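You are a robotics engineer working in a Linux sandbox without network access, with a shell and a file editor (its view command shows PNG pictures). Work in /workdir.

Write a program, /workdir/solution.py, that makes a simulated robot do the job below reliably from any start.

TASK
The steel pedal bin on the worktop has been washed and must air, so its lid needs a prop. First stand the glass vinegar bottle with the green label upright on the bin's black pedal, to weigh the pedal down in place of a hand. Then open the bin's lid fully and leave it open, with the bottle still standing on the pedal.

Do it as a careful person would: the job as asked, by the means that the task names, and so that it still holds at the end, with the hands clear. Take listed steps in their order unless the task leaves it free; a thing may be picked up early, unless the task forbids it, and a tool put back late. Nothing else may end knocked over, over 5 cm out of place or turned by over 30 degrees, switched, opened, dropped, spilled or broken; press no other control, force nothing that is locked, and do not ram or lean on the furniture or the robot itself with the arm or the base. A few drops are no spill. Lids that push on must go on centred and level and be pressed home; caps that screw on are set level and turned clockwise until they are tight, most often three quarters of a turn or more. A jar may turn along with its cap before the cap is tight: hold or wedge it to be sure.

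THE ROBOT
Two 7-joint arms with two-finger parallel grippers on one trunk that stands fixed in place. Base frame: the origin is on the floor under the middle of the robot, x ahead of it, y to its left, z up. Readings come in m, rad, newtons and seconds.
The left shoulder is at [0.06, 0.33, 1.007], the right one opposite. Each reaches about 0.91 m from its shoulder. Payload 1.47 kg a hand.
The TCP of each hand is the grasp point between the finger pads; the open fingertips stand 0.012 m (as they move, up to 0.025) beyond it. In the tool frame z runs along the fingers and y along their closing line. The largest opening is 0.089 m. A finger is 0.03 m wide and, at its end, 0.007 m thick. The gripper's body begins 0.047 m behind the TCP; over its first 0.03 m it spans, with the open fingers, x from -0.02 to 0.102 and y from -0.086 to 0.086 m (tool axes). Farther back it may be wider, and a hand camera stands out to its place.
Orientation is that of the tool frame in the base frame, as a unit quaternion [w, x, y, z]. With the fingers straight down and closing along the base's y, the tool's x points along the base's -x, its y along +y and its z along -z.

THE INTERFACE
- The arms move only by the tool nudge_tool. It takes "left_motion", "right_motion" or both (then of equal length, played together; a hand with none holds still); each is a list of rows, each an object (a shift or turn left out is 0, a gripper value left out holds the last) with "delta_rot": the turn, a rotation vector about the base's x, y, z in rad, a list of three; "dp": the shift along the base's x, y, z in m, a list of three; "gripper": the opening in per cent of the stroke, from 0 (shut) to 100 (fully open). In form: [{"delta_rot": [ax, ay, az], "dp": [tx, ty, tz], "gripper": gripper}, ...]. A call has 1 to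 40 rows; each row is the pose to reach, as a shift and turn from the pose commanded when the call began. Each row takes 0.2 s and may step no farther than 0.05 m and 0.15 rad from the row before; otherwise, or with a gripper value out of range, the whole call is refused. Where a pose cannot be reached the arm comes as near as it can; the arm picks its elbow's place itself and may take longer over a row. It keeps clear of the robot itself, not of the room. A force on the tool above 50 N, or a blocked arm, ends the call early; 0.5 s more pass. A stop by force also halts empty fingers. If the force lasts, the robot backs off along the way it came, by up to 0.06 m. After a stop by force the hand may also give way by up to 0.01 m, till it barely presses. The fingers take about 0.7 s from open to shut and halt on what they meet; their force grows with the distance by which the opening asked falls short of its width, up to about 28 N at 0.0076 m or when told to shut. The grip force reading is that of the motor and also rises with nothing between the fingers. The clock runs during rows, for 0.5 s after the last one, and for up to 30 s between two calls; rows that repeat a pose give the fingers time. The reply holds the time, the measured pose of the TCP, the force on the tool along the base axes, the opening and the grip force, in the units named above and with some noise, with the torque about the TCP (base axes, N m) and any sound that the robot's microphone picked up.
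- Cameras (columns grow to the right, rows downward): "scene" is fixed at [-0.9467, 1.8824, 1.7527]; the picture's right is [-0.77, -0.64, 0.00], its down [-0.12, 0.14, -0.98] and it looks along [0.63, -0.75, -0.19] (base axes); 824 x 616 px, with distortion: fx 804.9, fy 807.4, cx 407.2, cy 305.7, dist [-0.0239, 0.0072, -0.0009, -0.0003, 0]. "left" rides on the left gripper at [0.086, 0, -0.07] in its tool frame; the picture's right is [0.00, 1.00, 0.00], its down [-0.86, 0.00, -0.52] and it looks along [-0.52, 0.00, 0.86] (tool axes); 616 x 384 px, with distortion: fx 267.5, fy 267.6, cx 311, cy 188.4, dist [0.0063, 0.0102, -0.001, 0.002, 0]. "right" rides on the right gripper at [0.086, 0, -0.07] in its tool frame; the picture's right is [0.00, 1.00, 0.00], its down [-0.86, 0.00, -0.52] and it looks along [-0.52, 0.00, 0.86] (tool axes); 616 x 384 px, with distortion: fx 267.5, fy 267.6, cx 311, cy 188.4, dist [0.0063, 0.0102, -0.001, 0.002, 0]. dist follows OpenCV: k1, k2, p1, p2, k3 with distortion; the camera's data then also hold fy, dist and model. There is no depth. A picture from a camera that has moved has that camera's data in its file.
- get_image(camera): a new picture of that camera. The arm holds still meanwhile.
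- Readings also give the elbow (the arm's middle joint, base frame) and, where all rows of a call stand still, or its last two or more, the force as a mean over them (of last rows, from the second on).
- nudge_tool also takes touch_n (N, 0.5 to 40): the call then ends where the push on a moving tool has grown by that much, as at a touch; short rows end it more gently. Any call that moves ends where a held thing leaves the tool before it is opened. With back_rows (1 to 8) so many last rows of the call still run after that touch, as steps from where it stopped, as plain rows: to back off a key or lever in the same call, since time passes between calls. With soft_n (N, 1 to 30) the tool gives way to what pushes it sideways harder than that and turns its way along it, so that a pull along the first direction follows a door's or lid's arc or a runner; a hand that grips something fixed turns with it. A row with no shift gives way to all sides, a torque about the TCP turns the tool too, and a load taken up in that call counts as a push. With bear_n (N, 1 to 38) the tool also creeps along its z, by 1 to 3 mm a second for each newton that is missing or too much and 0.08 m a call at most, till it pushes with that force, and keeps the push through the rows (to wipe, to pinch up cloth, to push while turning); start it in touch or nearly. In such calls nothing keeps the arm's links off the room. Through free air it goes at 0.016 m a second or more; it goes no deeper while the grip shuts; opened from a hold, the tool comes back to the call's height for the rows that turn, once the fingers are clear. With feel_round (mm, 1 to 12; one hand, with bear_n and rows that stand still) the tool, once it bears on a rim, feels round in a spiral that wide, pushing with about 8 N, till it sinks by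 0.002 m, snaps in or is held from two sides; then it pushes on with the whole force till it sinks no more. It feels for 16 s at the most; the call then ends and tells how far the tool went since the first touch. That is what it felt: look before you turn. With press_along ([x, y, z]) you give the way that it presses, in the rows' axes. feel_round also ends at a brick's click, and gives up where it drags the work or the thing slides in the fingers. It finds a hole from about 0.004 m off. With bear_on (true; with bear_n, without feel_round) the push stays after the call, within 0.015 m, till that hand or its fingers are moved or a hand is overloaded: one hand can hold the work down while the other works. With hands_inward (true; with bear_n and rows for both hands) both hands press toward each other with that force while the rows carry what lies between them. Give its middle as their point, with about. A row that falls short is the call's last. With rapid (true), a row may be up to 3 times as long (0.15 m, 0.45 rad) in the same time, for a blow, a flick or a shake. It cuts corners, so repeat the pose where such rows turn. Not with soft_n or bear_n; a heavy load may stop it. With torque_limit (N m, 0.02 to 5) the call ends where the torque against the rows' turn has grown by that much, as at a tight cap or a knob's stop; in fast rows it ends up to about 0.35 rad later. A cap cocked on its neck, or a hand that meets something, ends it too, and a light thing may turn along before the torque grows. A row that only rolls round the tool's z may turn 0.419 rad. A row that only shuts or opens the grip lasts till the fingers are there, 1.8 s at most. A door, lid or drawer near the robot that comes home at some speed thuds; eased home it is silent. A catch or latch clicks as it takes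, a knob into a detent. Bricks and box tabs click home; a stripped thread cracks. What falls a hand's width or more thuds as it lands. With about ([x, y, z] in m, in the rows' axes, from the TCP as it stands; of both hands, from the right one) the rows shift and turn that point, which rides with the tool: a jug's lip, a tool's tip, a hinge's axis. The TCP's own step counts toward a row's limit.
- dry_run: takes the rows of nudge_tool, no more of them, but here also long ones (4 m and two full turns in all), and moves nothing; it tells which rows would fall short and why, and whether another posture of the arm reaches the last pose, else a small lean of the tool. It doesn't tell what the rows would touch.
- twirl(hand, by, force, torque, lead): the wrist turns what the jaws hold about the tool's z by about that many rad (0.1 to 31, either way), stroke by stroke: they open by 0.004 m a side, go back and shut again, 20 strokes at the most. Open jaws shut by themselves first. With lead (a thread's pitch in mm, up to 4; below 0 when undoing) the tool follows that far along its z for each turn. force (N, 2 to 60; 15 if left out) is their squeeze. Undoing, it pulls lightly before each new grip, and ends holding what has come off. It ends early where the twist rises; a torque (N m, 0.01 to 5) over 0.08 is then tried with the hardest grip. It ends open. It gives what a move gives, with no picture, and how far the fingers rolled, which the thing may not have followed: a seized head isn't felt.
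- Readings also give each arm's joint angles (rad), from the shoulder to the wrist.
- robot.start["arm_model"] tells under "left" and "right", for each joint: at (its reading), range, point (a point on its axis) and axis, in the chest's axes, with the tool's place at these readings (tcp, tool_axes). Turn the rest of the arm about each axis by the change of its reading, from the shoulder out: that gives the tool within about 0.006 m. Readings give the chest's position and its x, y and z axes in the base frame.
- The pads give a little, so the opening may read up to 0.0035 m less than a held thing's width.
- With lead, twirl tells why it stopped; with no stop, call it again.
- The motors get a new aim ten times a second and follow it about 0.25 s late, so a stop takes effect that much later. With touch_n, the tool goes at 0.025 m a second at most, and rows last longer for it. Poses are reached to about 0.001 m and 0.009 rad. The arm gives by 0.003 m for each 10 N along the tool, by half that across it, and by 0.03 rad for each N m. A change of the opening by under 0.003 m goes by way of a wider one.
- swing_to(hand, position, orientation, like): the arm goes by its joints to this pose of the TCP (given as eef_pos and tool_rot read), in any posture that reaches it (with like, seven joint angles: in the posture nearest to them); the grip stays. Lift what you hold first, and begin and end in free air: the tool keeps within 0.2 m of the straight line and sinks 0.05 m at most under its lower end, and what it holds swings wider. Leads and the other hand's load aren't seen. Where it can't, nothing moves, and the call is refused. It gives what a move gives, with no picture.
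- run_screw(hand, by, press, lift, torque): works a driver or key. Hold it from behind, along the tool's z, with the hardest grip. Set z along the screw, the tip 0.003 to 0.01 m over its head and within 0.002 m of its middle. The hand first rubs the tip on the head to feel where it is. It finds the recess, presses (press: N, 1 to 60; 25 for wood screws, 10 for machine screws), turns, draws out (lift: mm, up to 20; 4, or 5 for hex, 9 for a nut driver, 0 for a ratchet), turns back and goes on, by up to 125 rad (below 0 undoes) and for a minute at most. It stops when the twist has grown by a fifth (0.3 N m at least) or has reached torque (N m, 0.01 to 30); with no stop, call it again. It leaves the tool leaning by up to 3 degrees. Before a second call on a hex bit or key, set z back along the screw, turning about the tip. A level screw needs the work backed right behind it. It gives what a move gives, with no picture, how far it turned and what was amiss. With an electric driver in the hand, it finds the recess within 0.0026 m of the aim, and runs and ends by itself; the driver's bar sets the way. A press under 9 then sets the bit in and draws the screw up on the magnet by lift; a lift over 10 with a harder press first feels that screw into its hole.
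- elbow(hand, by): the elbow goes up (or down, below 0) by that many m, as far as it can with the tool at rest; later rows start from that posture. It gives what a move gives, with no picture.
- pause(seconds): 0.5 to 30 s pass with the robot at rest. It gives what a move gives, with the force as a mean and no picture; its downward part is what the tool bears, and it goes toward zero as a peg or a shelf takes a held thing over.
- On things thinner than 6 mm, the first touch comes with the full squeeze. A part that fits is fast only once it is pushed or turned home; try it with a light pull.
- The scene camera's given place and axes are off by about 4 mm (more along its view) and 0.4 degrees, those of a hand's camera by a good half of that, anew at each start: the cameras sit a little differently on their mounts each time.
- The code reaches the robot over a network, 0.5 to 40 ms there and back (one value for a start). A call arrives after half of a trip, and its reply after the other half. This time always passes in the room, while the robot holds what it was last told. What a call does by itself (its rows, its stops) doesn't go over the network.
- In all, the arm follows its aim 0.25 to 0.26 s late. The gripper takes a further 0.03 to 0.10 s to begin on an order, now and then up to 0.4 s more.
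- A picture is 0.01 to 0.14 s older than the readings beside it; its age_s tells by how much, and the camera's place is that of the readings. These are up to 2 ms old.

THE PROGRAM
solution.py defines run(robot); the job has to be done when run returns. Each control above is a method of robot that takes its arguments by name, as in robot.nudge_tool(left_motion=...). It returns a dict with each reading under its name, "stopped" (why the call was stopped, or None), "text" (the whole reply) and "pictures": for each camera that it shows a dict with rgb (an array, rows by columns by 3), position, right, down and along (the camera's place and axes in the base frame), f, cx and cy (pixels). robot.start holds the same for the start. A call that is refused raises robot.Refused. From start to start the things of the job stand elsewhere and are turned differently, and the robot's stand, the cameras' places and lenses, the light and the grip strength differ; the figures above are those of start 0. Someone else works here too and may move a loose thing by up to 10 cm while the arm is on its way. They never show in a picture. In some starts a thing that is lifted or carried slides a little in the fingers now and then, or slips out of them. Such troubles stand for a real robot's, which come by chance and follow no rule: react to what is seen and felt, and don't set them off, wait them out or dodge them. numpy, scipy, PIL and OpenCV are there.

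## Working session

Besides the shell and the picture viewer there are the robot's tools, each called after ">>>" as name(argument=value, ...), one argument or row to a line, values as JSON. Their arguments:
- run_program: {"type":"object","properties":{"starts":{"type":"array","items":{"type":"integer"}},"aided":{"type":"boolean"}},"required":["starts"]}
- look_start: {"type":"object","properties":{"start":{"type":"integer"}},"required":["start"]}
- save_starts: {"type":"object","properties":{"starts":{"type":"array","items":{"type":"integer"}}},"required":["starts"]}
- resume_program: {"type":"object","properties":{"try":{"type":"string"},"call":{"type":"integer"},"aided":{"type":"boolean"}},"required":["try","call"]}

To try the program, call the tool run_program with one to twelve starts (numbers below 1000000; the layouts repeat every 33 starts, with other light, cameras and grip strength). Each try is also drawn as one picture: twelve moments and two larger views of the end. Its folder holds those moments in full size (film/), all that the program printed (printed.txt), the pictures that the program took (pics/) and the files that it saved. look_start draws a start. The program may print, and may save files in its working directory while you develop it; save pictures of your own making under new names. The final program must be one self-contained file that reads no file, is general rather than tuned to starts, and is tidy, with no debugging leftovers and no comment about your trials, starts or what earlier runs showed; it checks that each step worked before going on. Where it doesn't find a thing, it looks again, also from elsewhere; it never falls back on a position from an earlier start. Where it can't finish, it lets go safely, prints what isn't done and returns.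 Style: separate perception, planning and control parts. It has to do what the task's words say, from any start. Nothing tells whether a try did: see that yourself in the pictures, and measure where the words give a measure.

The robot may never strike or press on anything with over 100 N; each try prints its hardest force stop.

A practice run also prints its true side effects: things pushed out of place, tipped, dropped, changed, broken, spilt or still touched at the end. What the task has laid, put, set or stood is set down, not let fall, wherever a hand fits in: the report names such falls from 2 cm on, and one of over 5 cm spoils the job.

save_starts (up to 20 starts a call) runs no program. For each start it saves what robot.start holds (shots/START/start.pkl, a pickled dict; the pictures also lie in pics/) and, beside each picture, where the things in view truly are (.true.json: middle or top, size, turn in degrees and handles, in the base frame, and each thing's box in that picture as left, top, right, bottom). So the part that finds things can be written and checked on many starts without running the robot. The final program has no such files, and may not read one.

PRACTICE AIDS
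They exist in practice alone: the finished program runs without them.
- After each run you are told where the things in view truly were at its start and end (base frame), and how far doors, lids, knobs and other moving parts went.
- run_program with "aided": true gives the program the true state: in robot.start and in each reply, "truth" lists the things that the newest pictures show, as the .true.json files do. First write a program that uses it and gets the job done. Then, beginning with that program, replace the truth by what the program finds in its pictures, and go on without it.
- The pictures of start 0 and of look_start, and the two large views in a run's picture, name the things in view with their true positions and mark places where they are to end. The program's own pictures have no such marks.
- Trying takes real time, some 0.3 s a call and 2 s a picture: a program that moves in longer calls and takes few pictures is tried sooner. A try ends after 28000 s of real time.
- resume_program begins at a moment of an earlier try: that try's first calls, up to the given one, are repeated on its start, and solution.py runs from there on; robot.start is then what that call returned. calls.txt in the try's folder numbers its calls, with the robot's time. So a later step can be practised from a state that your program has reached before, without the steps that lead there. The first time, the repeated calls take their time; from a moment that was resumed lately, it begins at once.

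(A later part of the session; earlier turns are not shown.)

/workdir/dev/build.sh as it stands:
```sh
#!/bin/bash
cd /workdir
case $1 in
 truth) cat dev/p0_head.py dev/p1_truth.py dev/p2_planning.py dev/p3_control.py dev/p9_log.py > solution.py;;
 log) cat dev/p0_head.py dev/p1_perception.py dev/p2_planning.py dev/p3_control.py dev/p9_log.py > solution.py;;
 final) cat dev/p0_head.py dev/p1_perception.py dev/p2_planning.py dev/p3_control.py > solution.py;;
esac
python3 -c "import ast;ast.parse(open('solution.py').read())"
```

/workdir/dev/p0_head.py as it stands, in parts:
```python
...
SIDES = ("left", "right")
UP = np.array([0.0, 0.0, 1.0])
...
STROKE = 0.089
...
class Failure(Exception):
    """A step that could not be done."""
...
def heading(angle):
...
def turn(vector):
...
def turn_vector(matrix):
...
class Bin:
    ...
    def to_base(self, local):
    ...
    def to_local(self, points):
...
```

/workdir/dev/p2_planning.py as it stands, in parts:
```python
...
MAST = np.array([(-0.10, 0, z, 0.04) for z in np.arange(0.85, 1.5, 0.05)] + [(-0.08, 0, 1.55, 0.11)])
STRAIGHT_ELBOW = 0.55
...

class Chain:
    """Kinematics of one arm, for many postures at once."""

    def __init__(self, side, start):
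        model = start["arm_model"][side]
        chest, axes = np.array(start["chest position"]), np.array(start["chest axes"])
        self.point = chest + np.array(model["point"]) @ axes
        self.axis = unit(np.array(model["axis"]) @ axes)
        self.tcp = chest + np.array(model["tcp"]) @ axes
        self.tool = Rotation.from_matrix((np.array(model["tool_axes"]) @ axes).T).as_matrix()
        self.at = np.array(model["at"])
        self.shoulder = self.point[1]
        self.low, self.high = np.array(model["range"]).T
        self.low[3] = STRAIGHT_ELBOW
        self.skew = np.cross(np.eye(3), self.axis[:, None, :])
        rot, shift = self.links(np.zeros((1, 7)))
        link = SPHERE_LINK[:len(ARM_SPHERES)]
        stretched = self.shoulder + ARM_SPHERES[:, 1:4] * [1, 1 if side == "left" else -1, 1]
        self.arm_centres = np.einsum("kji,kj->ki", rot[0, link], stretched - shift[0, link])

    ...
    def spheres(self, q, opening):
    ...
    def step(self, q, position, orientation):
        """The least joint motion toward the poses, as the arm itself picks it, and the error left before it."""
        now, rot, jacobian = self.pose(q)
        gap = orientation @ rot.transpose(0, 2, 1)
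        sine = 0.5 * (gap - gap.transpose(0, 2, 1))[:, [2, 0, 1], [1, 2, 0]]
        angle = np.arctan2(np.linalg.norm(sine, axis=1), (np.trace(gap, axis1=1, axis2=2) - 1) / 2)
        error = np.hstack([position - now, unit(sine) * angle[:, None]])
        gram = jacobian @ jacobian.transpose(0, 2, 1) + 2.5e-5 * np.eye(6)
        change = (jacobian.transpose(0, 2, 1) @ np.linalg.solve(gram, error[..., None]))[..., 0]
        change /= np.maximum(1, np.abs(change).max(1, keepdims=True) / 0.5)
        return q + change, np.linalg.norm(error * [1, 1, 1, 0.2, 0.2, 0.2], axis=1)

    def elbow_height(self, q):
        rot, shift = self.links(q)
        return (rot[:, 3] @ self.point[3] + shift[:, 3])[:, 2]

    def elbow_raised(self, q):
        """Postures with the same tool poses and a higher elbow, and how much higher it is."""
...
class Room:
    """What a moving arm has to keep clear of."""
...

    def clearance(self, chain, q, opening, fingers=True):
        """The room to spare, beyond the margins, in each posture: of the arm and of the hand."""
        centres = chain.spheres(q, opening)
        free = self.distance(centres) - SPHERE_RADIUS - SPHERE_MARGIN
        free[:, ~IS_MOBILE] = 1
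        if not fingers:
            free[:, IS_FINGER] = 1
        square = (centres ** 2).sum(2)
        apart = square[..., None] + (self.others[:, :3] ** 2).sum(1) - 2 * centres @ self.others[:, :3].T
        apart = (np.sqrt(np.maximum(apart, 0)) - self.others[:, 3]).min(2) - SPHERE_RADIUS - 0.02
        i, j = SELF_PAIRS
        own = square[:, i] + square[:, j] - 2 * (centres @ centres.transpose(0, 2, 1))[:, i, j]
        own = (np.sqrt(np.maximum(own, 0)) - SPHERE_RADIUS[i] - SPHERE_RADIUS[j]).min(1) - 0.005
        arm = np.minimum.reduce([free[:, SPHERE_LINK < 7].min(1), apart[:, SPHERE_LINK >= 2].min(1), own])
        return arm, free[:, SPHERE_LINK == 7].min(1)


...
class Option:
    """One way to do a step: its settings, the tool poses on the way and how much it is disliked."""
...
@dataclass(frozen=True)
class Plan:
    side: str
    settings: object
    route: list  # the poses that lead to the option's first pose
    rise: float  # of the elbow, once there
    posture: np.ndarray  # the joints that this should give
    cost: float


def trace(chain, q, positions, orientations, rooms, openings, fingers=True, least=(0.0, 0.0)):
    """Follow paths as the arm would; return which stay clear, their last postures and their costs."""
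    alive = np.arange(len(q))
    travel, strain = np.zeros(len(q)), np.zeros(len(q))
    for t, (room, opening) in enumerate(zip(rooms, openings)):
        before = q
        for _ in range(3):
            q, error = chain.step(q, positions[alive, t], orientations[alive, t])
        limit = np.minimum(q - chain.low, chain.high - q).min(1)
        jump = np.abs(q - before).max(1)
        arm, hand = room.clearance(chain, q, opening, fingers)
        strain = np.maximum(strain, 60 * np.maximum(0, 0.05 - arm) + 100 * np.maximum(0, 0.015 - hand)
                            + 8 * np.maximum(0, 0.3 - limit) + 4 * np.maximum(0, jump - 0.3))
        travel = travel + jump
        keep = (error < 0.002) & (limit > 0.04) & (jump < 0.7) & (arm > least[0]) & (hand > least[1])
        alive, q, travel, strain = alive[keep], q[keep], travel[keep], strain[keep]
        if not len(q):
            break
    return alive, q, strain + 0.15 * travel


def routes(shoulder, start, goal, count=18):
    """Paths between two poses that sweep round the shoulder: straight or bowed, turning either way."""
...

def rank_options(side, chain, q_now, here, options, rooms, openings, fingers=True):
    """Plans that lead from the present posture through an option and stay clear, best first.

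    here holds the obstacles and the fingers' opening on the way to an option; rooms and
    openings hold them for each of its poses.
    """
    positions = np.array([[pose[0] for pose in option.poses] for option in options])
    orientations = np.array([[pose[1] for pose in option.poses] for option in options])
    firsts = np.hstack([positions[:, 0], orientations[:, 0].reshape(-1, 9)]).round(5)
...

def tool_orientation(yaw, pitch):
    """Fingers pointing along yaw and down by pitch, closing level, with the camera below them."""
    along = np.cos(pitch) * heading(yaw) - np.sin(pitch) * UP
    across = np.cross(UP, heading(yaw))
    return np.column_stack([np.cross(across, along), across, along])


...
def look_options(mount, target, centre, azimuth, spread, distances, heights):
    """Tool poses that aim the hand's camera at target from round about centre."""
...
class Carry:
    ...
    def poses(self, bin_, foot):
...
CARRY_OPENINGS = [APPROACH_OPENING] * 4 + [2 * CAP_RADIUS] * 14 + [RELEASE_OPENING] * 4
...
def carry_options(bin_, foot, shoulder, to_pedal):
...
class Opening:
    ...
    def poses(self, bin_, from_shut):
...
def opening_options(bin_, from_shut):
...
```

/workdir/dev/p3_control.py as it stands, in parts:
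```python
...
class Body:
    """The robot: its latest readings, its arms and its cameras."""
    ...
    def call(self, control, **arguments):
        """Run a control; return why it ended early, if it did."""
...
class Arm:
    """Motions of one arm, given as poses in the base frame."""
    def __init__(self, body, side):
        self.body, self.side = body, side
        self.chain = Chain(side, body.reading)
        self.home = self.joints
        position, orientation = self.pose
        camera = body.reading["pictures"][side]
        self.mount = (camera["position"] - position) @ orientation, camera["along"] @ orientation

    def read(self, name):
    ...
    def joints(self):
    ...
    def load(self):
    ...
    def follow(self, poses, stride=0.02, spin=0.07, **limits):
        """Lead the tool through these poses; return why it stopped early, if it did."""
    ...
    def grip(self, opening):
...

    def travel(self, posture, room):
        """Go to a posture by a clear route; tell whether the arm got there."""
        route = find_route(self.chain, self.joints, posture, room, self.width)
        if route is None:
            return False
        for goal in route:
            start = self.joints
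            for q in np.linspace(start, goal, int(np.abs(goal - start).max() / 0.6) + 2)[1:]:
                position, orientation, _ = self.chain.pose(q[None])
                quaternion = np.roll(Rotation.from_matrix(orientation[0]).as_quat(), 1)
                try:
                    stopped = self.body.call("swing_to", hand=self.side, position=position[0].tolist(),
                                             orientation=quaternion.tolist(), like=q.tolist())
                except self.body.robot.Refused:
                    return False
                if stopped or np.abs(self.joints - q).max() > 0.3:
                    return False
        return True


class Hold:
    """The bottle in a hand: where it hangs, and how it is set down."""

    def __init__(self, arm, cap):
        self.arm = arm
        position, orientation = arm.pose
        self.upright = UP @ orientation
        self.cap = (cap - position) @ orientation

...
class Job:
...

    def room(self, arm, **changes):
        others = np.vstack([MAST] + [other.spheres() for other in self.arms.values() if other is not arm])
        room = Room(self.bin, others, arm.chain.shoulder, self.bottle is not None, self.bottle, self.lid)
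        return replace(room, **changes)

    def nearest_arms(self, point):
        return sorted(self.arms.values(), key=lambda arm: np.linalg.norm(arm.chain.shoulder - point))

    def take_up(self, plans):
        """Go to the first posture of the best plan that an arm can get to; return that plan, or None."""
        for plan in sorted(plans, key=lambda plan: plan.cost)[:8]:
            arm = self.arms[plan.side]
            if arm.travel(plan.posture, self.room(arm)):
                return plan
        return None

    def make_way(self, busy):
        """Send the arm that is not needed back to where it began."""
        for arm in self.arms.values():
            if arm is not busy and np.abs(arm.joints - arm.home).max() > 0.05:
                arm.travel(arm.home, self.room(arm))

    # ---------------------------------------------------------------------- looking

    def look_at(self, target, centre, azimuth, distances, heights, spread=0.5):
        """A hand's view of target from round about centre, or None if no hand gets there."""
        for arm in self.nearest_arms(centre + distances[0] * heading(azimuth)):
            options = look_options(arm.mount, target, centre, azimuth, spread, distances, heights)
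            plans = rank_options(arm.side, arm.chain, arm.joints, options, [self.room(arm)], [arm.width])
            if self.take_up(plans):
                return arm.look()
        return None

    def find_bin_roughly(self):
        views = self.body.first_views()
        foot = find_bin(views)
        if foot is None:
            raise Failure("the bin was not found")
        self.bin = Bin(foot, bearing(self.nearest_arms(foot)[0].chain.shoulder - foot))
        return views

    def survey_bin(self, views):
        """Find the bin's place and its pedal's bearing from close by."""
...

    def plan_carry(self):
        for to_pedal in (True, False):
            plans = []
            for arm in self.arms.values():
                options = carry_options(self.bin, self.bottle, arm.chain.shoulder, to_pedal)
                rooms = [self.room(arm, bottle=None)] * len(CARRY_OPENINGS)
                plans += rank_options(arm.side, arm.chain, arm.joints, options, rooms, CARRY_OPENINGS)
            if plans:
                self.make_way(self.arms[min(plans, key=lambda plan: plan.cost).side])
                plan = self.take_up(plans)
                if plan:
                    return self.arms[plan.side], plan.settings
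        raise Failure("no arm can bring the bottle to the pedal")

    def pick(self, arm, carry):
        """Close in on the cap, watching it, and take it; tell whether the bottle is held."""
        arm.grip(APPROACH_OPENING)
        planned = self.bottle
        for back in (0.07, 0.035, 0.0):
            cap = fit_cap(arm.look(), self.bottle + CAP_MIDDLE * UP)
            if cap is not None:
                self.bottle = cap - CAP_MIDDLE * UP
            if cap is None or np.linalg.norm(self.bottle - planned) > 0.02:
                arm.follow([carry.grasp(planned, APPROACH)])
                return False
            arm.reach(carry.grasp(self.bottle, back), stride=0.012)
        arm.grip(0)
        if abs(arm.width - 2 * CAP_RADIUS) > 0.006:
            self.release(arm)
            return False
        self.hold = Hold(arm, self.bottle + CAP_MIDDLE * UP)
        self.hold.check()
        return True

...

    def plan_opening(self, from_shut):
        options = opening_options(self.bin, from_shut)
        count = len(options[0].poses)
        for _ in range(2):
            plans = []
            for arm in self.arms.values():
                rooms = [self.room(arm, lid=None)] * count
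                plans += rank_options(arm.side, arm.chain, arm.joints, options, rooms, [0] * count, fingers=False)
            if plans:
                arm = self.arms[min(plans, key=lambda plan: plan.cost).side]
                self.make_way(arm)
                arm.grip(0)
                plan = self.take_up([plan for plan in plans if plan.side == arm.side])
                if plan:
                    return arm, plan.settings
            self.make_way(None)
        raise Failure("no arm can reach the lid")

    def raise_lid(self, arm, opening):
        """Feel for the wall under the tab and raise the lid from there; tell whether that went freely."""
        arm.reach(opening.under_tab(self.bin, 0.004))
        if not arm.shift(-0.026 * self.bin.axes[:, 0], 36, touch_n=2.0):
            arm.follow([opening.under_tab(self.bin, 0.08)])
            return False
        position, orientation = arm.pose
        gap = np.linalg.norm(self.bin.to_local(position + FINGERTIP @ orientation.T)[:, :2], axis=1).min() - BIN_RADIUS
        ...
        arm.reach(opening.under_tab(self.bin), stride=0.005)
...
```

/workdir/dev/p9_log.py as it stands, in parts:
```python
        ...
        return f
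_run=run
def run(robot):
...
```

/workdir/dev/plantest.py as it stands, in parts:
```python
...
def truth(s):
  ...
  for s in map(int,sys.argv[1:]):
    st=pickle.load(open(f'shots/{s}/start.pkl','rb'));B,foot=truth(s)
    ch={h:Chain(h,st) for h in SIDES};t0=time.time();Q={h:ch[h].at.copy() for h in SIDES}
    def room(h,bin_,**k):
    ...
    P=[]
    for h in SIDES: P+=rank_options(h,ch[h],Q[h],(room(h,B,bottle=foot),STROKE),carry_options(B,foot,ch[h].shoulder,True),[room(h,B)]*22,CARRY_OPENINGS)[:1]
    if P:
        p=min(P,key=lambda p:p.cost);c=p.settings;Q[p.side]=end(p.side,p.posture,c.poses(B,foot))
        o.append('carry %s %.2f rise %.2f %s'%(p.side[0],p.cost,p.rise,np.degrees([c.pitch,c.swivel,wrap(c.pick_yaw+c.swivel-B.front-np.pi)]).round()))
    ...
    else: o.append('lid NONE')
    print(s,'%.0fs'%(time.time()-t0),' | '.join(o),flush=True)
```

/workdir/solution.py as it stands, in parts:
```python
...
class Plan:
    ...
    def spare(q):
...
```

```bash
cd /workdir; python3 - <<'E'
p='dev/plantest.py';s=open(p).read()
s=s.replace("    for h in SIDES: P+=rank_options(h,ch[h],Q[h],(room(h,B,bottle=foot),STROKE),carry_options(B,foot,ch[h].shoulder,True),[room(h,B)]*22,CARRY_OPENINGS)[:1]",
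"""    for h in SIDES:
        ot=SIDES[1-SIDES.index(h)];keep=Q[ot];Q[ot]=ch[ot].at
        P+=rank_options(h,ch[h],Q[h],(room(h,B,bottle=foot),STROKE),carry_options(B,foot,ch[h].shoulder,True),[room(h,B)]*22,CARRY_OPENINGS)[:1];Q[ot]=keep""")
s=s.replace("st=pickle.load(open(f'shots/{s}/start.pkl','rb'));B,foot=truth(s)","""st=pickle.load(open(f'shots/{s%33}/start.pkl','rb'));B,foot=truth(s%33)
    if s>=33:
        rg=np.random.default_rng(s)
        while True:
            l=B.to_local(foot)+.1*heading(rg.uniform(0,7))
            if -.05<l[0]<.19 and np.hypot(*l[:2])>.18: foot=B.to_base(l);break""")
s=s.replace("print(s,'%.0fs'","print(s,s%33,B.to_local(foot)[:2],'%.0fs'")
open(p,'w').write(s)
E
(OMP_NUM_THREADS=1 python3 dev/plantest.py 7 $(seq 33 2 65) > /tmp/o1 2>&1 & OMP_NUM_THREADS=1 python3 dev/plantest.py 30 $(seq 34 2 65) > /tmp/o2 2>&1; wait); cat /tmp/o1 /tmp/o2 | sort -n
```

```text
7 7 [0.13 0.41] 7s bin l 1.4 | bot r 1.6 | carry NONE | lid l 0.69 rise 0.00 [ 0. 25. -5.] 0.20
30 30 [0.11 0.39] 8s bin l 1.4 | bot r 1.6 | carry NONE | lid l 0.69 rise 0.00 [ 0. 25. -5.] 0.20
33 0 [0.   0.19] 7s bin l 1.4 | bot l 0.0 | carry l 1.61 rise 0.00 [ 50. -58.  -0.] | lid l 0.78 rise 0.00 [15. 25. 10.] 0.20
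34 1 [0.14 0.46] 6s bin r 0.4 | bot r 1.5 | carry NONE | lid r 0.40 rise 0.00 [ 0. 25. 10.] 0.20
35 2 [0.09 0.49] 7s bin r 0.4 | bot r 0.3 | carry r 1.35 rise 0.00 [50.  2.  0.] | lid r 0.36 rise 0.00 [ 0. 25. 10.] 0.20
36 3 [0.09 0.43] 7s bin l 1.6 | bot l 0.8 | carry l 2.17 rise 0.00 [30. 29.  0.] | lid l 1.21 rise 0.00 [-15.  25.  10.] 0.20
37 4 [0.09 0.27] 6s bin l 1.8 | bot l 0.0 | carry l 1.27 rise 0.00 [50.  3.  0.] | lid l 0.37 rise 0.00 [ 0. 25. 10.] 0.20
38 5 [0.   0.36] 7s bin l 1.6 | bot l 0.8 | carry l 2.14 rise 0.00 [30. 22.  0.] | lid l 1.12 rise 0.00 [ 0. 15. 10.] 0.20
39 6 [0.09 0.35] 5s bin l 1.6 | bot l 0.8 | carry NONE | lid l 0.40 rise 0.00 [ 0. 25. 10.] 0.20
40 7 [0.17 0.31] 5s bin l 1.4 | bot r 1.6 | carry NONE | lid l 0.69 rise 0.00 [ 0. 25. -5.] 0.20
41 8 [0.19 0.28] 7s bin l 1.7 | bot l 0.4 | carry l 1.30 rise 0.00 [50.  2.  0.] | lid l 0.40 rise 0.00 [ 0. 25. 10.] 0.20
42 9 [-0.04  0.2 ] 6s bin l 1.6 | bot l 0.0 | carry l 1.91 rise 0.00 [ 40. -15.   0.] | lid l 0.73 rise 0.00 [-15.  25.  10.] 0.20
43 10 [0.01 0.28] 7s bin r 0.1 | bot r 0.2 | carry r 1.23 rise 0.00 [50. 10.  0.] | lid r 0.66 rise 0.00 [15. 25. 10.] 0.20
44 11 [0.09 0.28] 6s bin l 0.5 | bot l 0.4 | carry l 1.26 rise 0.00 [50.  3.  0.] | lid l 0.43 rise 0.00 [ 0. 25. 10.] 0.20
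45 12 [-0.    0.37] 6s bin r 0.0 | bot r 0.4 | carry r 1.39 rise 0.00 [50. 33.  0.] | lid r 0.67 rise 0.00 [-15.  25.  10.] 0.20
46 13 [0.14 0.31] 8s bin r 0.1 | bot r 0.0 | carry r 1.24 rise 0.00 [50.  3.  0.] | lid r 0.71 rise 0.00 [15. 25. 10.] 0.20
47 14 [0.16 0.37] 9s bin l 1.7 | bot l 0.4 | carry l 1.58 rise 0.00 [50. 48.  0.] | lid l 1.85 rise 0.00 [ 0. 25. -5.] 0.20
48 15 [-0.04  0.36] 9s bin l 1.6 | bot l 0.1 | carry l 1.69 rise 0.00 [40. 14.  0.] | lid l 0.66 rise 0.00 [-15.  25.  10.] 0.20
49 16 [0.12 0.21] 9s bin r 0.1 | bot r 0.0 | carry r 1.22 rise 0.00 [50. 10.  0.] | lid r 0.65 rise 0.00 [15. 25. 10.] 0.20
50 17 [0.09 0.16] 6s bin l 1.8 | bot l 0.0 | carry l 1.18 rise 0.00 [50.  1.  0.] | lid l 0.38 rise 0.00 [ 0. 25. 10.] 0.20
51 18 [0.12 0.37] 6s bin l 1.6 | bot l 0.8 | carry l 2.07 rise 0.00 [30. 14.  0.] | lid l 0.47 rise 0.00 [ 0. 25. 10.] 0.20
52 19 [0.19 0.23] 6s bin l 1.7 | bot l 0.4 | carry l 1.24 rise 0.00 [50. -1.  0.] | lid l 0.42 rise 0.00 [ 0. 25. 10.] 0.20
53 20 [0.12 0.39] 8s bin l 1.6 | bot l 0.0 | carry l 1.32 rise 0.00 [50.  5.  0.] | lid l 0.75 rise 0.00 [-15.  25.  10.] 0.20
54 21 [0.05 0.46] 7s bin l 1.6 | bot l 0.8 | carry NONE | lid l 1.00 rise 0.00 [15. 25. -5.] 0.20
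55 22 [0.12 0.14] 8s bin l 0.3 | bot l 0.0 | carry l 1.19 rise 0.00 [50.  0.  0.] | lid l 0.67 rise 0.00 [15. 25. 10.] 0.20
56 23 [0.07 0.32] 7s bin l 2.2 | bot l 0.3 | carry l 2.26 rise 0.00 [58. 70.  0.] | lid l 0.30 rise 0.00 [ 0. 25. 10.] 0.20
57 24 [0.18 0.29] 8s bin l 2.0 | bot l 0.4 | carry l 1.38 rise 0.02 [50. -5.  0.] | lid l 0.63 rise 0.00 [15. 25. 10.] 0.20
58 25 [0.   0.45] 7s bin l 1.4 | bot r 1.2 | carry r 3.46 rise 0.00 [30. 33.  0.] | lid l 0.67 rise 0.00 [-15.  25.  10.] 0.20
59 26 [0.12 0.36] 7s bin r 0.1 | bot r 0.0 | carry r 1.26 rise 0.00 [50. 10.  0.] | lid r 0.72 rise 0.00 [15. 25. 10.] 0.20
60 27 [-0.03  0.3 ] 8s bin r 0.5 | bot r 0.7 | carry r 2.79 rise 0.00 [40.  6. 15.] | lid r 2.29 rise 0.00 [30. 25. 10.] 0.20
61 28 [-0.04  0.32] 6s bin l 2.5 | bot l 1.1 | carry l 1.65 rise 0.00 [ 50. -33.   0.] | lid l 0.61 rise 0.00 [15. 25. 10.] 0.20
62 29 [0.08 0.21] 7s bin l 1.6 | bot l 0.1 | carry l 1.24 rise 0.00 [50. -2.  0.] | lid l 0.70 rise 0.00 [-15.  25.  10.] 0.20
63 30 [0.04 0.32] 7s bin l 1.4 | bot r 1.6 | carry NONE | lid l 0.69 rise 0.00 [ 0. 25. -5.] 0.20
64 31 [0.16 0.39] 7s bin l 1.4 | bot l 0.4 | carry l 1.70 rise 0.00 [50. 33.  0.] | lid l 0.42 rise 0.00 [ 0. 25. 10.] 0.20
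65 32 [0.15 0.25] 7s bin r 0.1 | bot r 0.2 | carry r 1.22 rise 0.00 [50.  9.  0.] | lid r 0.45 rise 0.00 [ 0. 25. 10.] 0.20
```

```bash
cd /workdir; cat > dev/e7.py <<'E'

def run(robot):
    np.set_printoptions(precision=3,suppress=True,linewidth=200)
    body=Body(robot);arm=body.arms['right'];ch=arm.chain
    p,R=arm.pose
    arm.follow([(p+[0,0,.1],R)])
    p,R=arm.pose
    q=arm.joints[None]
    for a in np.arange(1,9)*.2:
        pose=(p,turn(a*UP)@R)
        r=robot.dry_run(right_motion=[{'delta_rot':[0,0,.2]}])
        st=arm.follow([pose])
        for _ in range(4): q=ch.step(q,pose[0][None],pose[1][None])[0]
        print('%.1f'%a,arm.joints,q[0],np.linalg.norm(turn_vector(arm.pose[1]@pose[1].T)).round(3),st,r['text'][-100:])
    arm.follow([(p,turn(.8*UP)@R),(p,R)]);print('back',arm.joints)
    for by in(-.04,-.04,.08,.05,.05,-.02,-.05,.1):
        q0=arm.joints;h0=ch.elbow_height(q0[None]);t0=body.reading['time_s']
        try: st=body.call('elbow',hand='right',by=by)
        except robot.Refused as e: st=str(e)
        print(by,arm.joints,ch.elbow_height(arm.joints[None])-h0,arm.read('elbow'),arm.pose[0]-p,st,body.reading['time_s']-t0,body.reading['text'].split('\n')[-1][:100])
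E
cat dev/p0_head.py dev/p1_truth.py dev/p2_planning.py dev/p3_control.py dev/e7.py > solution.py
```

```text
(no output)
```

>>> run_program(
  starts=[3],
  aided=true,
)

```text
start 3: the program ran to its end; ended at 28 s after 26 calls; force stops 0; side effects: none; picture: runs/011_start3/film.png
truly, at the start (base frame, m): condiment bottle middle [0.825, 0.21, 1.03], turned 88.0 degrees; pedal middle [0.523, 0.382, 0.953], turned to -0.0 degrees (shut 0.0, open 6.0); pedal bin lid middle [0.629, 0.487, 1.277], turned to -0.0 degrees (shut 0.0, open 94.0); pedal bin middle [0.629, 0.488, 1.086], turned -45.0 degrees
truly, at the end (base frame, m): condiment bottle middle [0.825, 0.21, 1.03], turned 88.0 degrees; pedal middle [0.523, 0.382, 0.953], turned to -0.0 degrees (shut 0.0, open 6.0); pedal bin lid middle [0.629, 0.487, 1.277], turned to -0.0 degrees (shut 0.0, open 94.0); pedal bin middle [0.629, 0.488, 1.086], turned -45.0 degrees
truly, parts that move: pedal turns from 0 (shut) to 6 (open) degrees: -0 at the start, -0 to -0 on the way, -0 at the end; pedal bin lid turns from 0 (shut) to 94 (open) degrees: -0 at the start, -0 to -0 on the way, -0 at the end
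 -0.436  2.356 -3.404] 0.006 None every row is in reach
1.0 [ 2.26  -0.806 -0.466  1.03  -0.895  2.717 -3.061] [ 1.519 -0.53  -0.666  1.144 -0.467  2.374 -3.566] 0.006 None every row is in reach
1.2 [ 2.265 -0.808 -0.464  1.028 -0.899  2.721 -3.077] [ 1.584 -0.555 -0.666  1.137 -0.499  2.393 -3.727] 0.185 None et the robot's body; short by 0.0 m and 0.192 rad; another posture of the arm reaches the last pose)
1.4 [ 2.265 -0.808 -0.464  1.028 -0.899  2.721 -3.077] [ 1.648 -0.58  -0.663  1.131 -0.532  2.414 -3.887] 0.385 None et the robot's body; short by 0.0 m and 0.209 rad; another posture of the arm reaches the last pose)
1.6 [ 2.265 -0.808 -0.464  1.028 -0.899  2.721 -3.077] [ 1.712 -0.605 -0.656  1.123 -0.566  2.438 -4.045] 0.585 None et the robot's body; short by 0.0 m and 0.209 rad; another posture of the arm reaches the last pose)
back [ 2.005 -0.724 -0.576  1.082 -0.738  2.571 -2.243]
-0.04 [ 2.316 -0.827 -0.424  1.021 -0.935  2.752 -2.021] [-0.015] [ 0.198 -0.449  1.24 ] [0. 0. 0.] None 1.0999999999999979 chest axes: [[1.0, 0.0001, -0.0001], [-0.0001, 1.0, -0.0001], [0.0001, 0.0001, 1.0]]
-0.04 [ 2.316 -0.826 -0.424  1.021 -0.935  2.752 -2.023] [0.] [ 0.198 -0.449  1.24 ] [ 0. -0.  0.] None 0.8000000000000007 chest axes: [[1.0, 0.0, 0.0], [0.0, 1.0, 0.0], [0.0, 0.0, 1.0]]
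0.08 [ 1.049 -0.391 -0.564  1.175 -0.274  2.281 -2.805] [0.054] [ 0.048 -0.403  1.297] [-0.  0.  0.] None 1.8000000000000007 chest axes: [[1.0, 0.0, 0.0001], [0.0, 1.0, -0.0001], [-0.0001, 0.0001, 1.0]]
0.05 [ 0.653 -0.321 -0.384  1.185 -0.154  2.248 -2.953] [0.006] [ 0.036 -0.373  1.3  ] [0. 0. 0.] None 1.0999999999999979 chest axes: [[1.0, 0.0, -0.0001], [0.0, 1.0, 0.0001], [0.0001, -0.0001, 1.0]]
0.05 [ 0.654 -0.321 -0.386  1.183 -0.154  2.248 -2.951] [-0.] [ 0.036 -0.373  1.3  ] [-0. -0.  0.] None 0.8000000000000007 chest axes: [[1.0, 0.0, 0.0], [0.0, 1.0, 0.0], [0.0, 0.0, 1.0]]
-0.02 [ 1.424 -0.499 -0.654  1.152 -0.426  2.347 -2.62 ] [-0.016] [ 0.075 -0.437  1.285] [ 0. -0.  0.] None 1.4000000000000021 chest axes: [[1.0, 0.0001, -0.0001], [-0.0001, 1.0, 0.0001], [0.0001, -0.0001, 1.0]]
-0.05 [ 2.381 -0.843 -0.382  1.005 -0.981  2.794 -1.974] [-0.046] [ 0.207 -0.445  1.24 ] [0. 0. 0.] None 1.5999999999999979 chest axes: [[1.0, 0.0002, -0.0001], [-0.0002, 1.0, -0.0001], [0.0001, 0.0001, 1.0]]
0.1 [ 1.101 -0.401 -0.583  1.169 -0.291  2.288 -2.784] [0.056] [ 0.053 -0.407  1.296] [-0. -0.  0.] None 1.9000000000000021 chest axes: [[1.0, 0.0, 0.0], [0.0, 1.0, 0.0], [0.0, 0.0, 1.0]]
```

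```bash
cd /workdir; cat runs/011_start3/printed.txt
```

```text
0.2 [ 1.314 -0.456 -0.644  1.154 -0.374  2.327 -2.887] [ 1.265 -0.445 -0.632  1.163 -0.353  2.314 -2.905] 0.003 None every row is in reach
0.4 [ 1.496 -0.52  -0.665  1.141 -0.457  2.37  -2.979] [ 1.327 -0.464 -0.645  1.159 -0.379  2.327 -3.073] 0.002 None every row is in reach
0.6 [ 1.689 -0.595 -0.663  1.122 -0.552  2.431 -3.058] [ 1.39  -0.485 -0.655  1.154 -0.407  2.34  -3.239] 0.006 None every row is in reach
0.8 [ 1.984 -0.717 -0.583  1.084 -0.726  2.559 -3.058] [ 1.454 -0.507 -0.662  1.149 -0.436  2.356 -3.404] 0.006 None every row is in reach
1.0 [ 2.26  -0.806 -0.466  1.03  -0.895  2.717 -3.061] [ 1.519 -0.53  -0.666  1.144 -0.467  2.374 -3.566] 0.006 None every row is in reach
1.2 [ 2.265 -0.808 -0.464  1.028 -0.899  2.721 -3.077] [ 1.584 -0.555 -0.666  1.137 -0.499  2.393 -3.727] 0.185 None et the robot's body; short by 0.0 m and 0.192 rad; another posture of the arm reaches the last pose)
1.4 [ 2.265 -0.808 -0.464  1.028 -0.899  2.721 -3.077] [ 1.648 -0.58  -0.663  1.131 -0.532  2.414 -3.887] 0.385 None et the robot's body; short by 0.0 m and 0.209 rad; another posture of the arm reaches the last pose)
1.6 [ 2.265 -0.808 -0.464  1.028 -0.899  2.721 -3.077] [ 1.712 -0.605 -0.656  1.123 -0.566  2.438 -4.045] 0.585 None et the robot's body; short by 0.0 m and 0.209 rad; another posture of the arm reaches the last pose)
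back [ 2.005 -0.724 -0.576  1.082 -0.738  2.571 -2.243]
-0.04 [ 2.316 -0.827 -0.424  1.021 -0.935  2.752 -2.021] [-0.015] [ 0.198 -0.449  1.24 ] [0. 0. 0.] None 1.0999999999999979 chest axes: [[1.0, 0.0001, -0.0001], [-0.0001, 1.0, -0.0001], [0.0001, 0.0001, 1.0]]
-0.04 [ 2.316 -0.826 -0.424  1.021 -0.935  2.752 -2.023] [0.] [ 0.198 -0.449  1.24 ] [ 0. -0.  0.] None 0.8000000000000007 chest axes: [[1.0, 0.0, 0.0], [0.0, 1.0, 0.0], [0.0, 0.0, 1.0]]
0.08 [ 1.049 -0.391 -0.564  1.175 -0.274  2.281 -2.805] [0.054] [ 0.048 -0.403  1.297] [-0.  0.  0.] None 1.8000000000000007 chest axes: [[1.0, 0.0, 0.0001], [0.0, 1.0, -0.0001], [-0.0001, 0.0001, 1.0]]
0.05 [ 0.653 -0.321 -0.384  1.185 -0.154  2.248 -2.953] [0.006] [ 0.036 -0.373  1.3  ] [0. 0. 0.] None 1.0999999999999979 chest axes: [[1.0, 0.0, -0.0001], [0.0, 1.0, 0.0001], [0.0001, -0.0001, 1.0]]
0.05 [ 0.654 -0.321 -0.386  1.183 -0.154  2.248 -2.951] [-0.] [ 0.036 -0.373  1.3  ] [-0. -0.  0.] None 0.8000000000000007 chest axes: [[1.0, 0.0, 0.0], [0.0, 1.0, 0.0], [0.0, 0.0, 1.0]]
-0.02 [ 1.424 -0.499 -0.654  1.152 -0.426  2.347 -2.62 ] [-0.016] [ 0.075 -0.437  1.285] [ 0. -0.  0.] None 1.4000000000000021 chest axes: [[1.0, 0.0001, -0.0001], [-0.0001, 1.0, 0.0001], [0.0001, -0.0001, 1.0]]
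-0.05 [ 2.381 -0.843 -0.382  1.005 -0.981  2.794 -1.974] [-0.046] [ 0.207 -0.445  1.24 ] [0. 0. 0.] None 1.5999999999999979 chest axes: [[1.0, 0.0002, -0.0001], [-0.0002, 1.0, -0.0001], [0.0001, 0.0001, 1.0]]
0.1 [ 1.101 -0.401 -0.583  1.169 -0.291  2.288 -2.784] [0.056] [ 0.053 -0.407  1.296] [-0. -0.  0.] None 1.9000000000000021 chest axes: [[1.0, 0.0, 0.0], [0.0, 1.0, 0.0], [0.0, 0.0, 1.0]]
```

```bash
cd /workdir; python3 - <<'E'
p='dev/p2_planning.py';s=open(p).read()
old=s[s.index("        gram = jacobian @ jacobian.transpose"):s.index("    def elbow_height")]
new='''        change = least_motion(jacobian, error)
        allowed = np.clip(q + change, self.low, self.high) - q
        at_stop = np.abs(allowed - change) > 1e-9
        if at_stop.any():
            forced = allowed * at_stop
            change = forced + least_motion(jacobian * ~at_stop[:, None], error - (jacobian @ forced[..., None])[..., 0])
        change /= np.maximum(1, np.abs(change).max(1, keepdims=True) / 0.5)
        return q + change, np.linalg.norm(error * [1, 1, 1, 0.2, 0.2, 0.2], axis=1)

'''
s=s.replace(old,new)
s=s.replace('''class Chain:
''','''def least_motion(jacobian, error):
    gram = jacobian @ jacobian.transpose(0, 2, 1) + 2.5e-5 * np.eye(6)
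    return (jacobian.transpose(0, 2, 1) @ np.linalg.solve(gram, error[..., None]))[..., 0]


class Chain:
''')
s=s.replace('''        self.low, self.high = np.array(model["range"]).T
        self.low[3] = STRAIGHT_ELBOW
''','''        self.low, self.high = (np.array(model["range"]) + [0.05, -0.05]).T
''')
s=s.replace('''        limit = np.minimum(q - chain.low, chain.high - q).min(1)
''','''        limit = np.minimum(q - chain.low, chain.high - q).min(1)
        bend = q[:, 3] - STRAIGHT_ELBOW
''').replace('''                            + 8 * np.maximum(0, 0.3 - limit) + 4 * np.maximum(0, jump - 0.3))''','''                            + 4 * np.maximum(0, 0.25 - limit) + 8 * np.maximum(0, 0.3 - bend)
                            + 4 * np.maximum(0, jump - 0.3))''').replace("(limit > 0.04)","(limit > -0.01) & (bend > 0)")
open(p,'w').write(s)
E
(OMP_NUM_THREADS=1 python3 dev/plantest.py $(seq 0 2 65) > /tmp/o1 2>&1 & OMP_NUM_THREADS=1 python3 dev/plantest.py $(seq 1 2 65) > /tmp/o2 2>&1; wait); cat /tmp/o1 /tmp/o2 | sort -n | awk '/NONE/ || /carry . [2-9]/ || /lid . [2-9]/ || /rise 0.0[1-9]/ || /rise 0.[1-9]/'
```

```text
6 6 [0.18 0.39] 10s bin l 1.6 | bot l 0.8 | carry l 2.12 rise 0.00 [30. 31.  0.] | lid l 0.47 rise 0.00 [ 0. 25. 10.] 0.20
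7 7 [0.13 0.41] 10s bin l 1.4 | bot r 1.5 | carry r 2.21 rise 0.00 [40. 19.  0.] | lid l 0.69 rise 0.00 [ 0. 25. -5.] 0.20
23 23 [0.03 0.41] 9s bin l 2.2 | bot l 0.3 | carry l 2.27 rise 0.00 [ 58. 100.   0.] | lid l 0.30 rise 0.00 [ 0. 25. 10.] 0.20
27 27 [0.03 0.22] 8s bin r 0.5 | bot r 0.7 | carry r 1.83 rise 0.00 [ 50. -30.  15.] | lid r 2.94 rise 0.00 [-15.  38.  10.] 0.17
30 30 [0.11 0.39] 9s bin l 1.4 | bot r 1.5 | carry r 2.21 rise 0.00 [40. 17.  0.] | lid l 0.69 rise 0.00 [ 0. 25. -5.] 0.20
34 1 [0.14 0.46] 9s bin r 0.4 | bot r 1.5 | carry NONE | lid r 0.40 rise 0.00 [ 0. 25. 10.] 0.20
36 3 [0.09 0.43] 9s bin l 1.6 | bot l 0.8 | carry l 2.17 rise 0.00 [30. 29.  0.] | lid l 0.94 rise 0.00 [-15.  25.  10.] 0.20
38 5 [0.   0.36] 8s bin l 1.6 | bot l 0.8 | carry l 2.14 rise 0.00 [30. 22.  0.] | lid l 1.04 rise 0.00 [-15.  25.  10.] 0.20
39 6 [0.09 0.35] 8s bin l 1.6 | bot l 0.8 | carry NONE | lid l 0.40 rise 0.00 [ 0. 25. 10.] 0.20
54 21 [0.05 0.46] 7s bin l 1.6 | bot l 0.8 | carry NONE | lid l 1.00 rise 0.00 [15. 25. -5.] 0.20
56 23 [0.07 0.32] 11s bin l 2.2 | bot l 0.3 | carry l 2.26 rise 0.00 [58. 70.  0.] | lid l 0.30 rise 0.00 [ 0. 25. 10.] 0.20
57 24 [0.18 0.29] 12s bin l 2.0 | bot l 0.4 | carry l 1.38 rise 0.02 [50. -5.  0.] | lid l 0.63 rise 0.00 [15. 25. 10.] 0.20
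58 25 [0.   0.45] 9s bin l 1.4 | bot r 1.2 | carry r 3.67 rise 0.00 [30. 33.  0.] | lid l 0.67 rise 0.00 [-15.  25.  10.] 0.20
60 27 [-0.03  0.3 ] 11s bin r 0.5 | bot r 0.7 | carry r 2.34 rise 0.00 [50. -9. 15.] | lid r 1.78 rise 0.00 [30. 25. 10.] 0.20
63 30 [0.04 0.32] 8s bin l 1.4 | bot r 1.5 | carry r 2.59 rise 0.00 [30. 10.  0.] | lid l 0.69 rise 0.00 [ 0. 25. -5.] 0.20
```

```bash
cd /workdir; python3 - <<'E'
p='dev/p3_control.py';s=open(p).read()
old=s[s.index("    def travel(self, posture, room):"):s.index("class Hold:")]
new='''    def travel(self, plan):
        """Go along a plan's route; tell whether the arm came to stand as planned."""
        if self.follow(plan.route, stride=0.035, spin=0.11):
            return False
        if plan.rise:
            self.body.call("elbow", hand=self.side, by=float(plan.rise))
        return np.abs(self.joints - plan.posture).max() < 0.25


'''
s=s.replace(old,new)
s=s.replace("        self.home = self.joints\n        position, orientation = self.pose\n","        self.home, self.home_spheres = self.pose, self.spheres()\n        position, orientation = self.home\n")
old=s[s.index("    def room(self, arm, **changes):"):s.index("    # ---------------------------------------------------------------------- looking")]
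new='''    def nearest_arms(self, point):
        return sorted(self.arms.values(), key=lambda arm: np.linalg.norm(arm.chain.shoulder - point))

    def other(self, arm):
        return next(other for other in self.arms.values() if other is not arm)

    def best_plan(self, arm, options, openings=None, parked=False, **changes):
        """The arm's best plan, or None; changes tell how the room differs while it does an option."""
        others = np.vstack([MAST, self.other(arm).home_spheres if parked else self.other(arm).spheres()])
        room = Room(self.bin, others, arm.chain.shoulder, self.bottle is not None, self.bottle, self.lid)
        return plan_motion(arm.chain, arm.joints, arm.width, room, options, replace(room, **changes),
                           openings or [arm.width])

    def take_up(self, arm, options, openings=None, **changes):
        """Bring the arm to the beginning of its best option; return that option's settings, or None."""
        for _ in range(3):
            plan = self.best_plan(arm, options, openings, **changes)
            if plan is None or arm.travel(plan):
                return plan and plan.settings
        return None

    def engage(self, options_for, openings, **changes):
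        """Let the arm that is better placed take up a step, with the other out of its way."""
        options = {arm: options_for(arm) for arm in self.arms.values()}
        plans = {arm: self.best_plan(arm, options[arm], openings, True, **changes) for arm in options}
        for arm in sorted((arm for arm in plans if plans[arm]), key=lambda arm: plans[arm].cost):
            other = self.other(arm)
            if np.linalg.norm(other.pose[0] - other.home[0]) > 0.01:
                self.take_up(other, [Option(other.home, [other.home])])
            elif arm.travel(plans[arm]):
                return arm, plans[arm].settings
            settings = self.take_up(arm, options[arm], openings, **changes)
            if settings:
                return arm, settings
        return None

'''
s=s.replace(old,new)
s=s.replace('''            options = look_options(arm.mount, target, centre, azimuth, spread, distances, heights)
            plans = rank_options(arm.side, arm.chain, arm.joints, options, [self.room(arm)], [arm.width])
            if self.take_up(plans):
''','''            if self.take_up(arm, look_options(arm.mount, target, centre, azimuth, spread, distances, heights)):
''')
old=s[s.index("    def plan_carry(self):"):s.index("    def pick(self")]
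new='''    def plan_carry(self):
        for to_pedal in (True, False):
            chosen = self.engage(lambda arm: carry_options(self.bin, self.bottle, arm.chain.shoulder, to_pedal),
                                 CARRY_OPENINGS, bottle=None)
            if chosen:
                return chosen
        raise Failure("no arm can bring the bottle to the pedal")

'''
s=s.replace(old,new)
old=s[s.index("    def plan_opening(self, from_shut):"):s.index("    def raise_lid(self")]
new='''    def plan_opening(self, from_shut):
        options = opening_options(self.bin, from_shut)
        chosen = self.engage(lambda arm: options, [0.0] * len(options[0].poses), lid=None)
        if not chosen:
            raise Failure("no arm can reach the lid")
        chosen[0].grip(0)
        return chosen

'''
s=s.replace(old,new)
open(p,'w').write(s)

p='dev/p2_planning.py';s=open(p).read()
s=s.replace("class Plan:\n    side: str\n","class Plan:\n")
s=s.replace("def trace(chain, q, positions, orientations, rooms, openings, fingers=True, least=(0.0, 0.0)):","def trace(chain, q, positions, orientations, room, openings, least=(0.0, 0.0)):")
s=s.replace("    for t, (room, opening) in enumerate(zip(rooms, openings)):\n        before = q\n        for _ in range(3):\n            q, error = chain.step(q, positions[alive","    for t, opening in enumerate(openings):\n        before = q\n        for _ in range(3):\n            q, error = chain.step(q, positions[alive")
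s=s.replace("room.clearance(chain, q, opening, fingers)","room.clearance(chain, q, opening)")
s=s.replace("def clearance(self, chain, q, opening, fingers=True):","def clearance(self, chain, q, opening):").replace("        if not fingers:\n","        if self.lid is None:\n")
old=s[s.index("def rank_options("):s.index("def tool_orientation")]
new='''def plan_motion(chain, q_now, opening, room, options, work_room, work_openings):
    """The best plan that leads from the present posture through one of the options, or None.

    opening and room hold on the way to an option, work_room and work_openings along its poses.
    """
    positions = np.array([[pose[0] for pose in option.poses] for option in options])
    orientations = np.array([[pose[1] for pose in option.poses] for option in options])
    firsts = np.hstack([positions[:, 0], orientations[:, 0].reshape(-1, 9)]).round(5)
    _, leaders, group = np.unique(firsts, axis=0, return_index=True, return_inverse=True)

    start = [part[0] for part in chain.pose(q_now[None])[:2]]
    ways = [(g, *path) for g, k in enumerate(leaders) for path in routes(chain.shoulder, start, options[k].poses[0])]
    goal, way_positions, way_orientations = (np.array(part) for part in zip(*ways))
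    least = [min(0.0, spare[0] - 0.003) for spare in room.clearance(chain, q_now[None], opening)]
    alive, q, cost = trace(chain, np.tile(q_now, (len(ways), 1)), way_positions, way_orientations,
                           room, [opening] * way_positions.shape[1], least)
    arrivals = []
    for k in np.argsort(cost):
        if all(goal[way] != goal[alive[k]] or np.abs(q[k] - other).max() > 0.3 for way, other, _, _ in arrivals):
            arrivals.append((alive[k], q[k], 0.0, cost[k]))
    if not arrivals:
        return None
    raised, rise = chain.elbow_raised(np.array([arrival[1] for arrival in arrivals]))
    arrivals += [(way, higher, by, cost + 0.6)
                 for (way, _, _, cost), higher, by in zip(arrivals, raised, rise) if by > 0.03]

    pairs = [(k, arrival) for arrival in arrivals for k in np.flatnonzero(group.ravel() == goal[arrival[0]])]
    which = np.array([k for k, _ in pairs])
    alive, _, cost = trace(chain, np.array([arrival[1] for _, arrival in pairs]), positions[which],
                           orientations[which], work_room, work_openings)
    if not len(alive):
        return None
    cost += [options[pairs[index][0]].cost + 0.5 * pairs[index][1][3] for index in alive]
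    k, (way, posture, rise, _) = pairs[alive[np.argmin(cost)]]
    return Plan(options[k].settings, list(zip(way_positions[way], way_orientations[way])), rise, posture, cost.min())


'''
s=s.replace(old,new)
open(p,'w').write(s)

p='dev/p9_log.py';s=open(p).read()
s=s.replace("_run=run","""_travel=Arm.travel
def travel(self,plan):
    ok=_travel(self,plan);print('   PLAN',self.side,'cost %.2f rise %.2f dev %.2f'%(plan.cost,plan.rise,np.abs(self.joints-plan.posture).max()),plan.settings if not isinstance(plan.settings,tuple) else '',file=SPY.f,flush=True);return ok
Arm.travel=travel
_run=run""")
open(p,'w').write(s)
E
dev/build.sh truth
```

```text
(no output)
```

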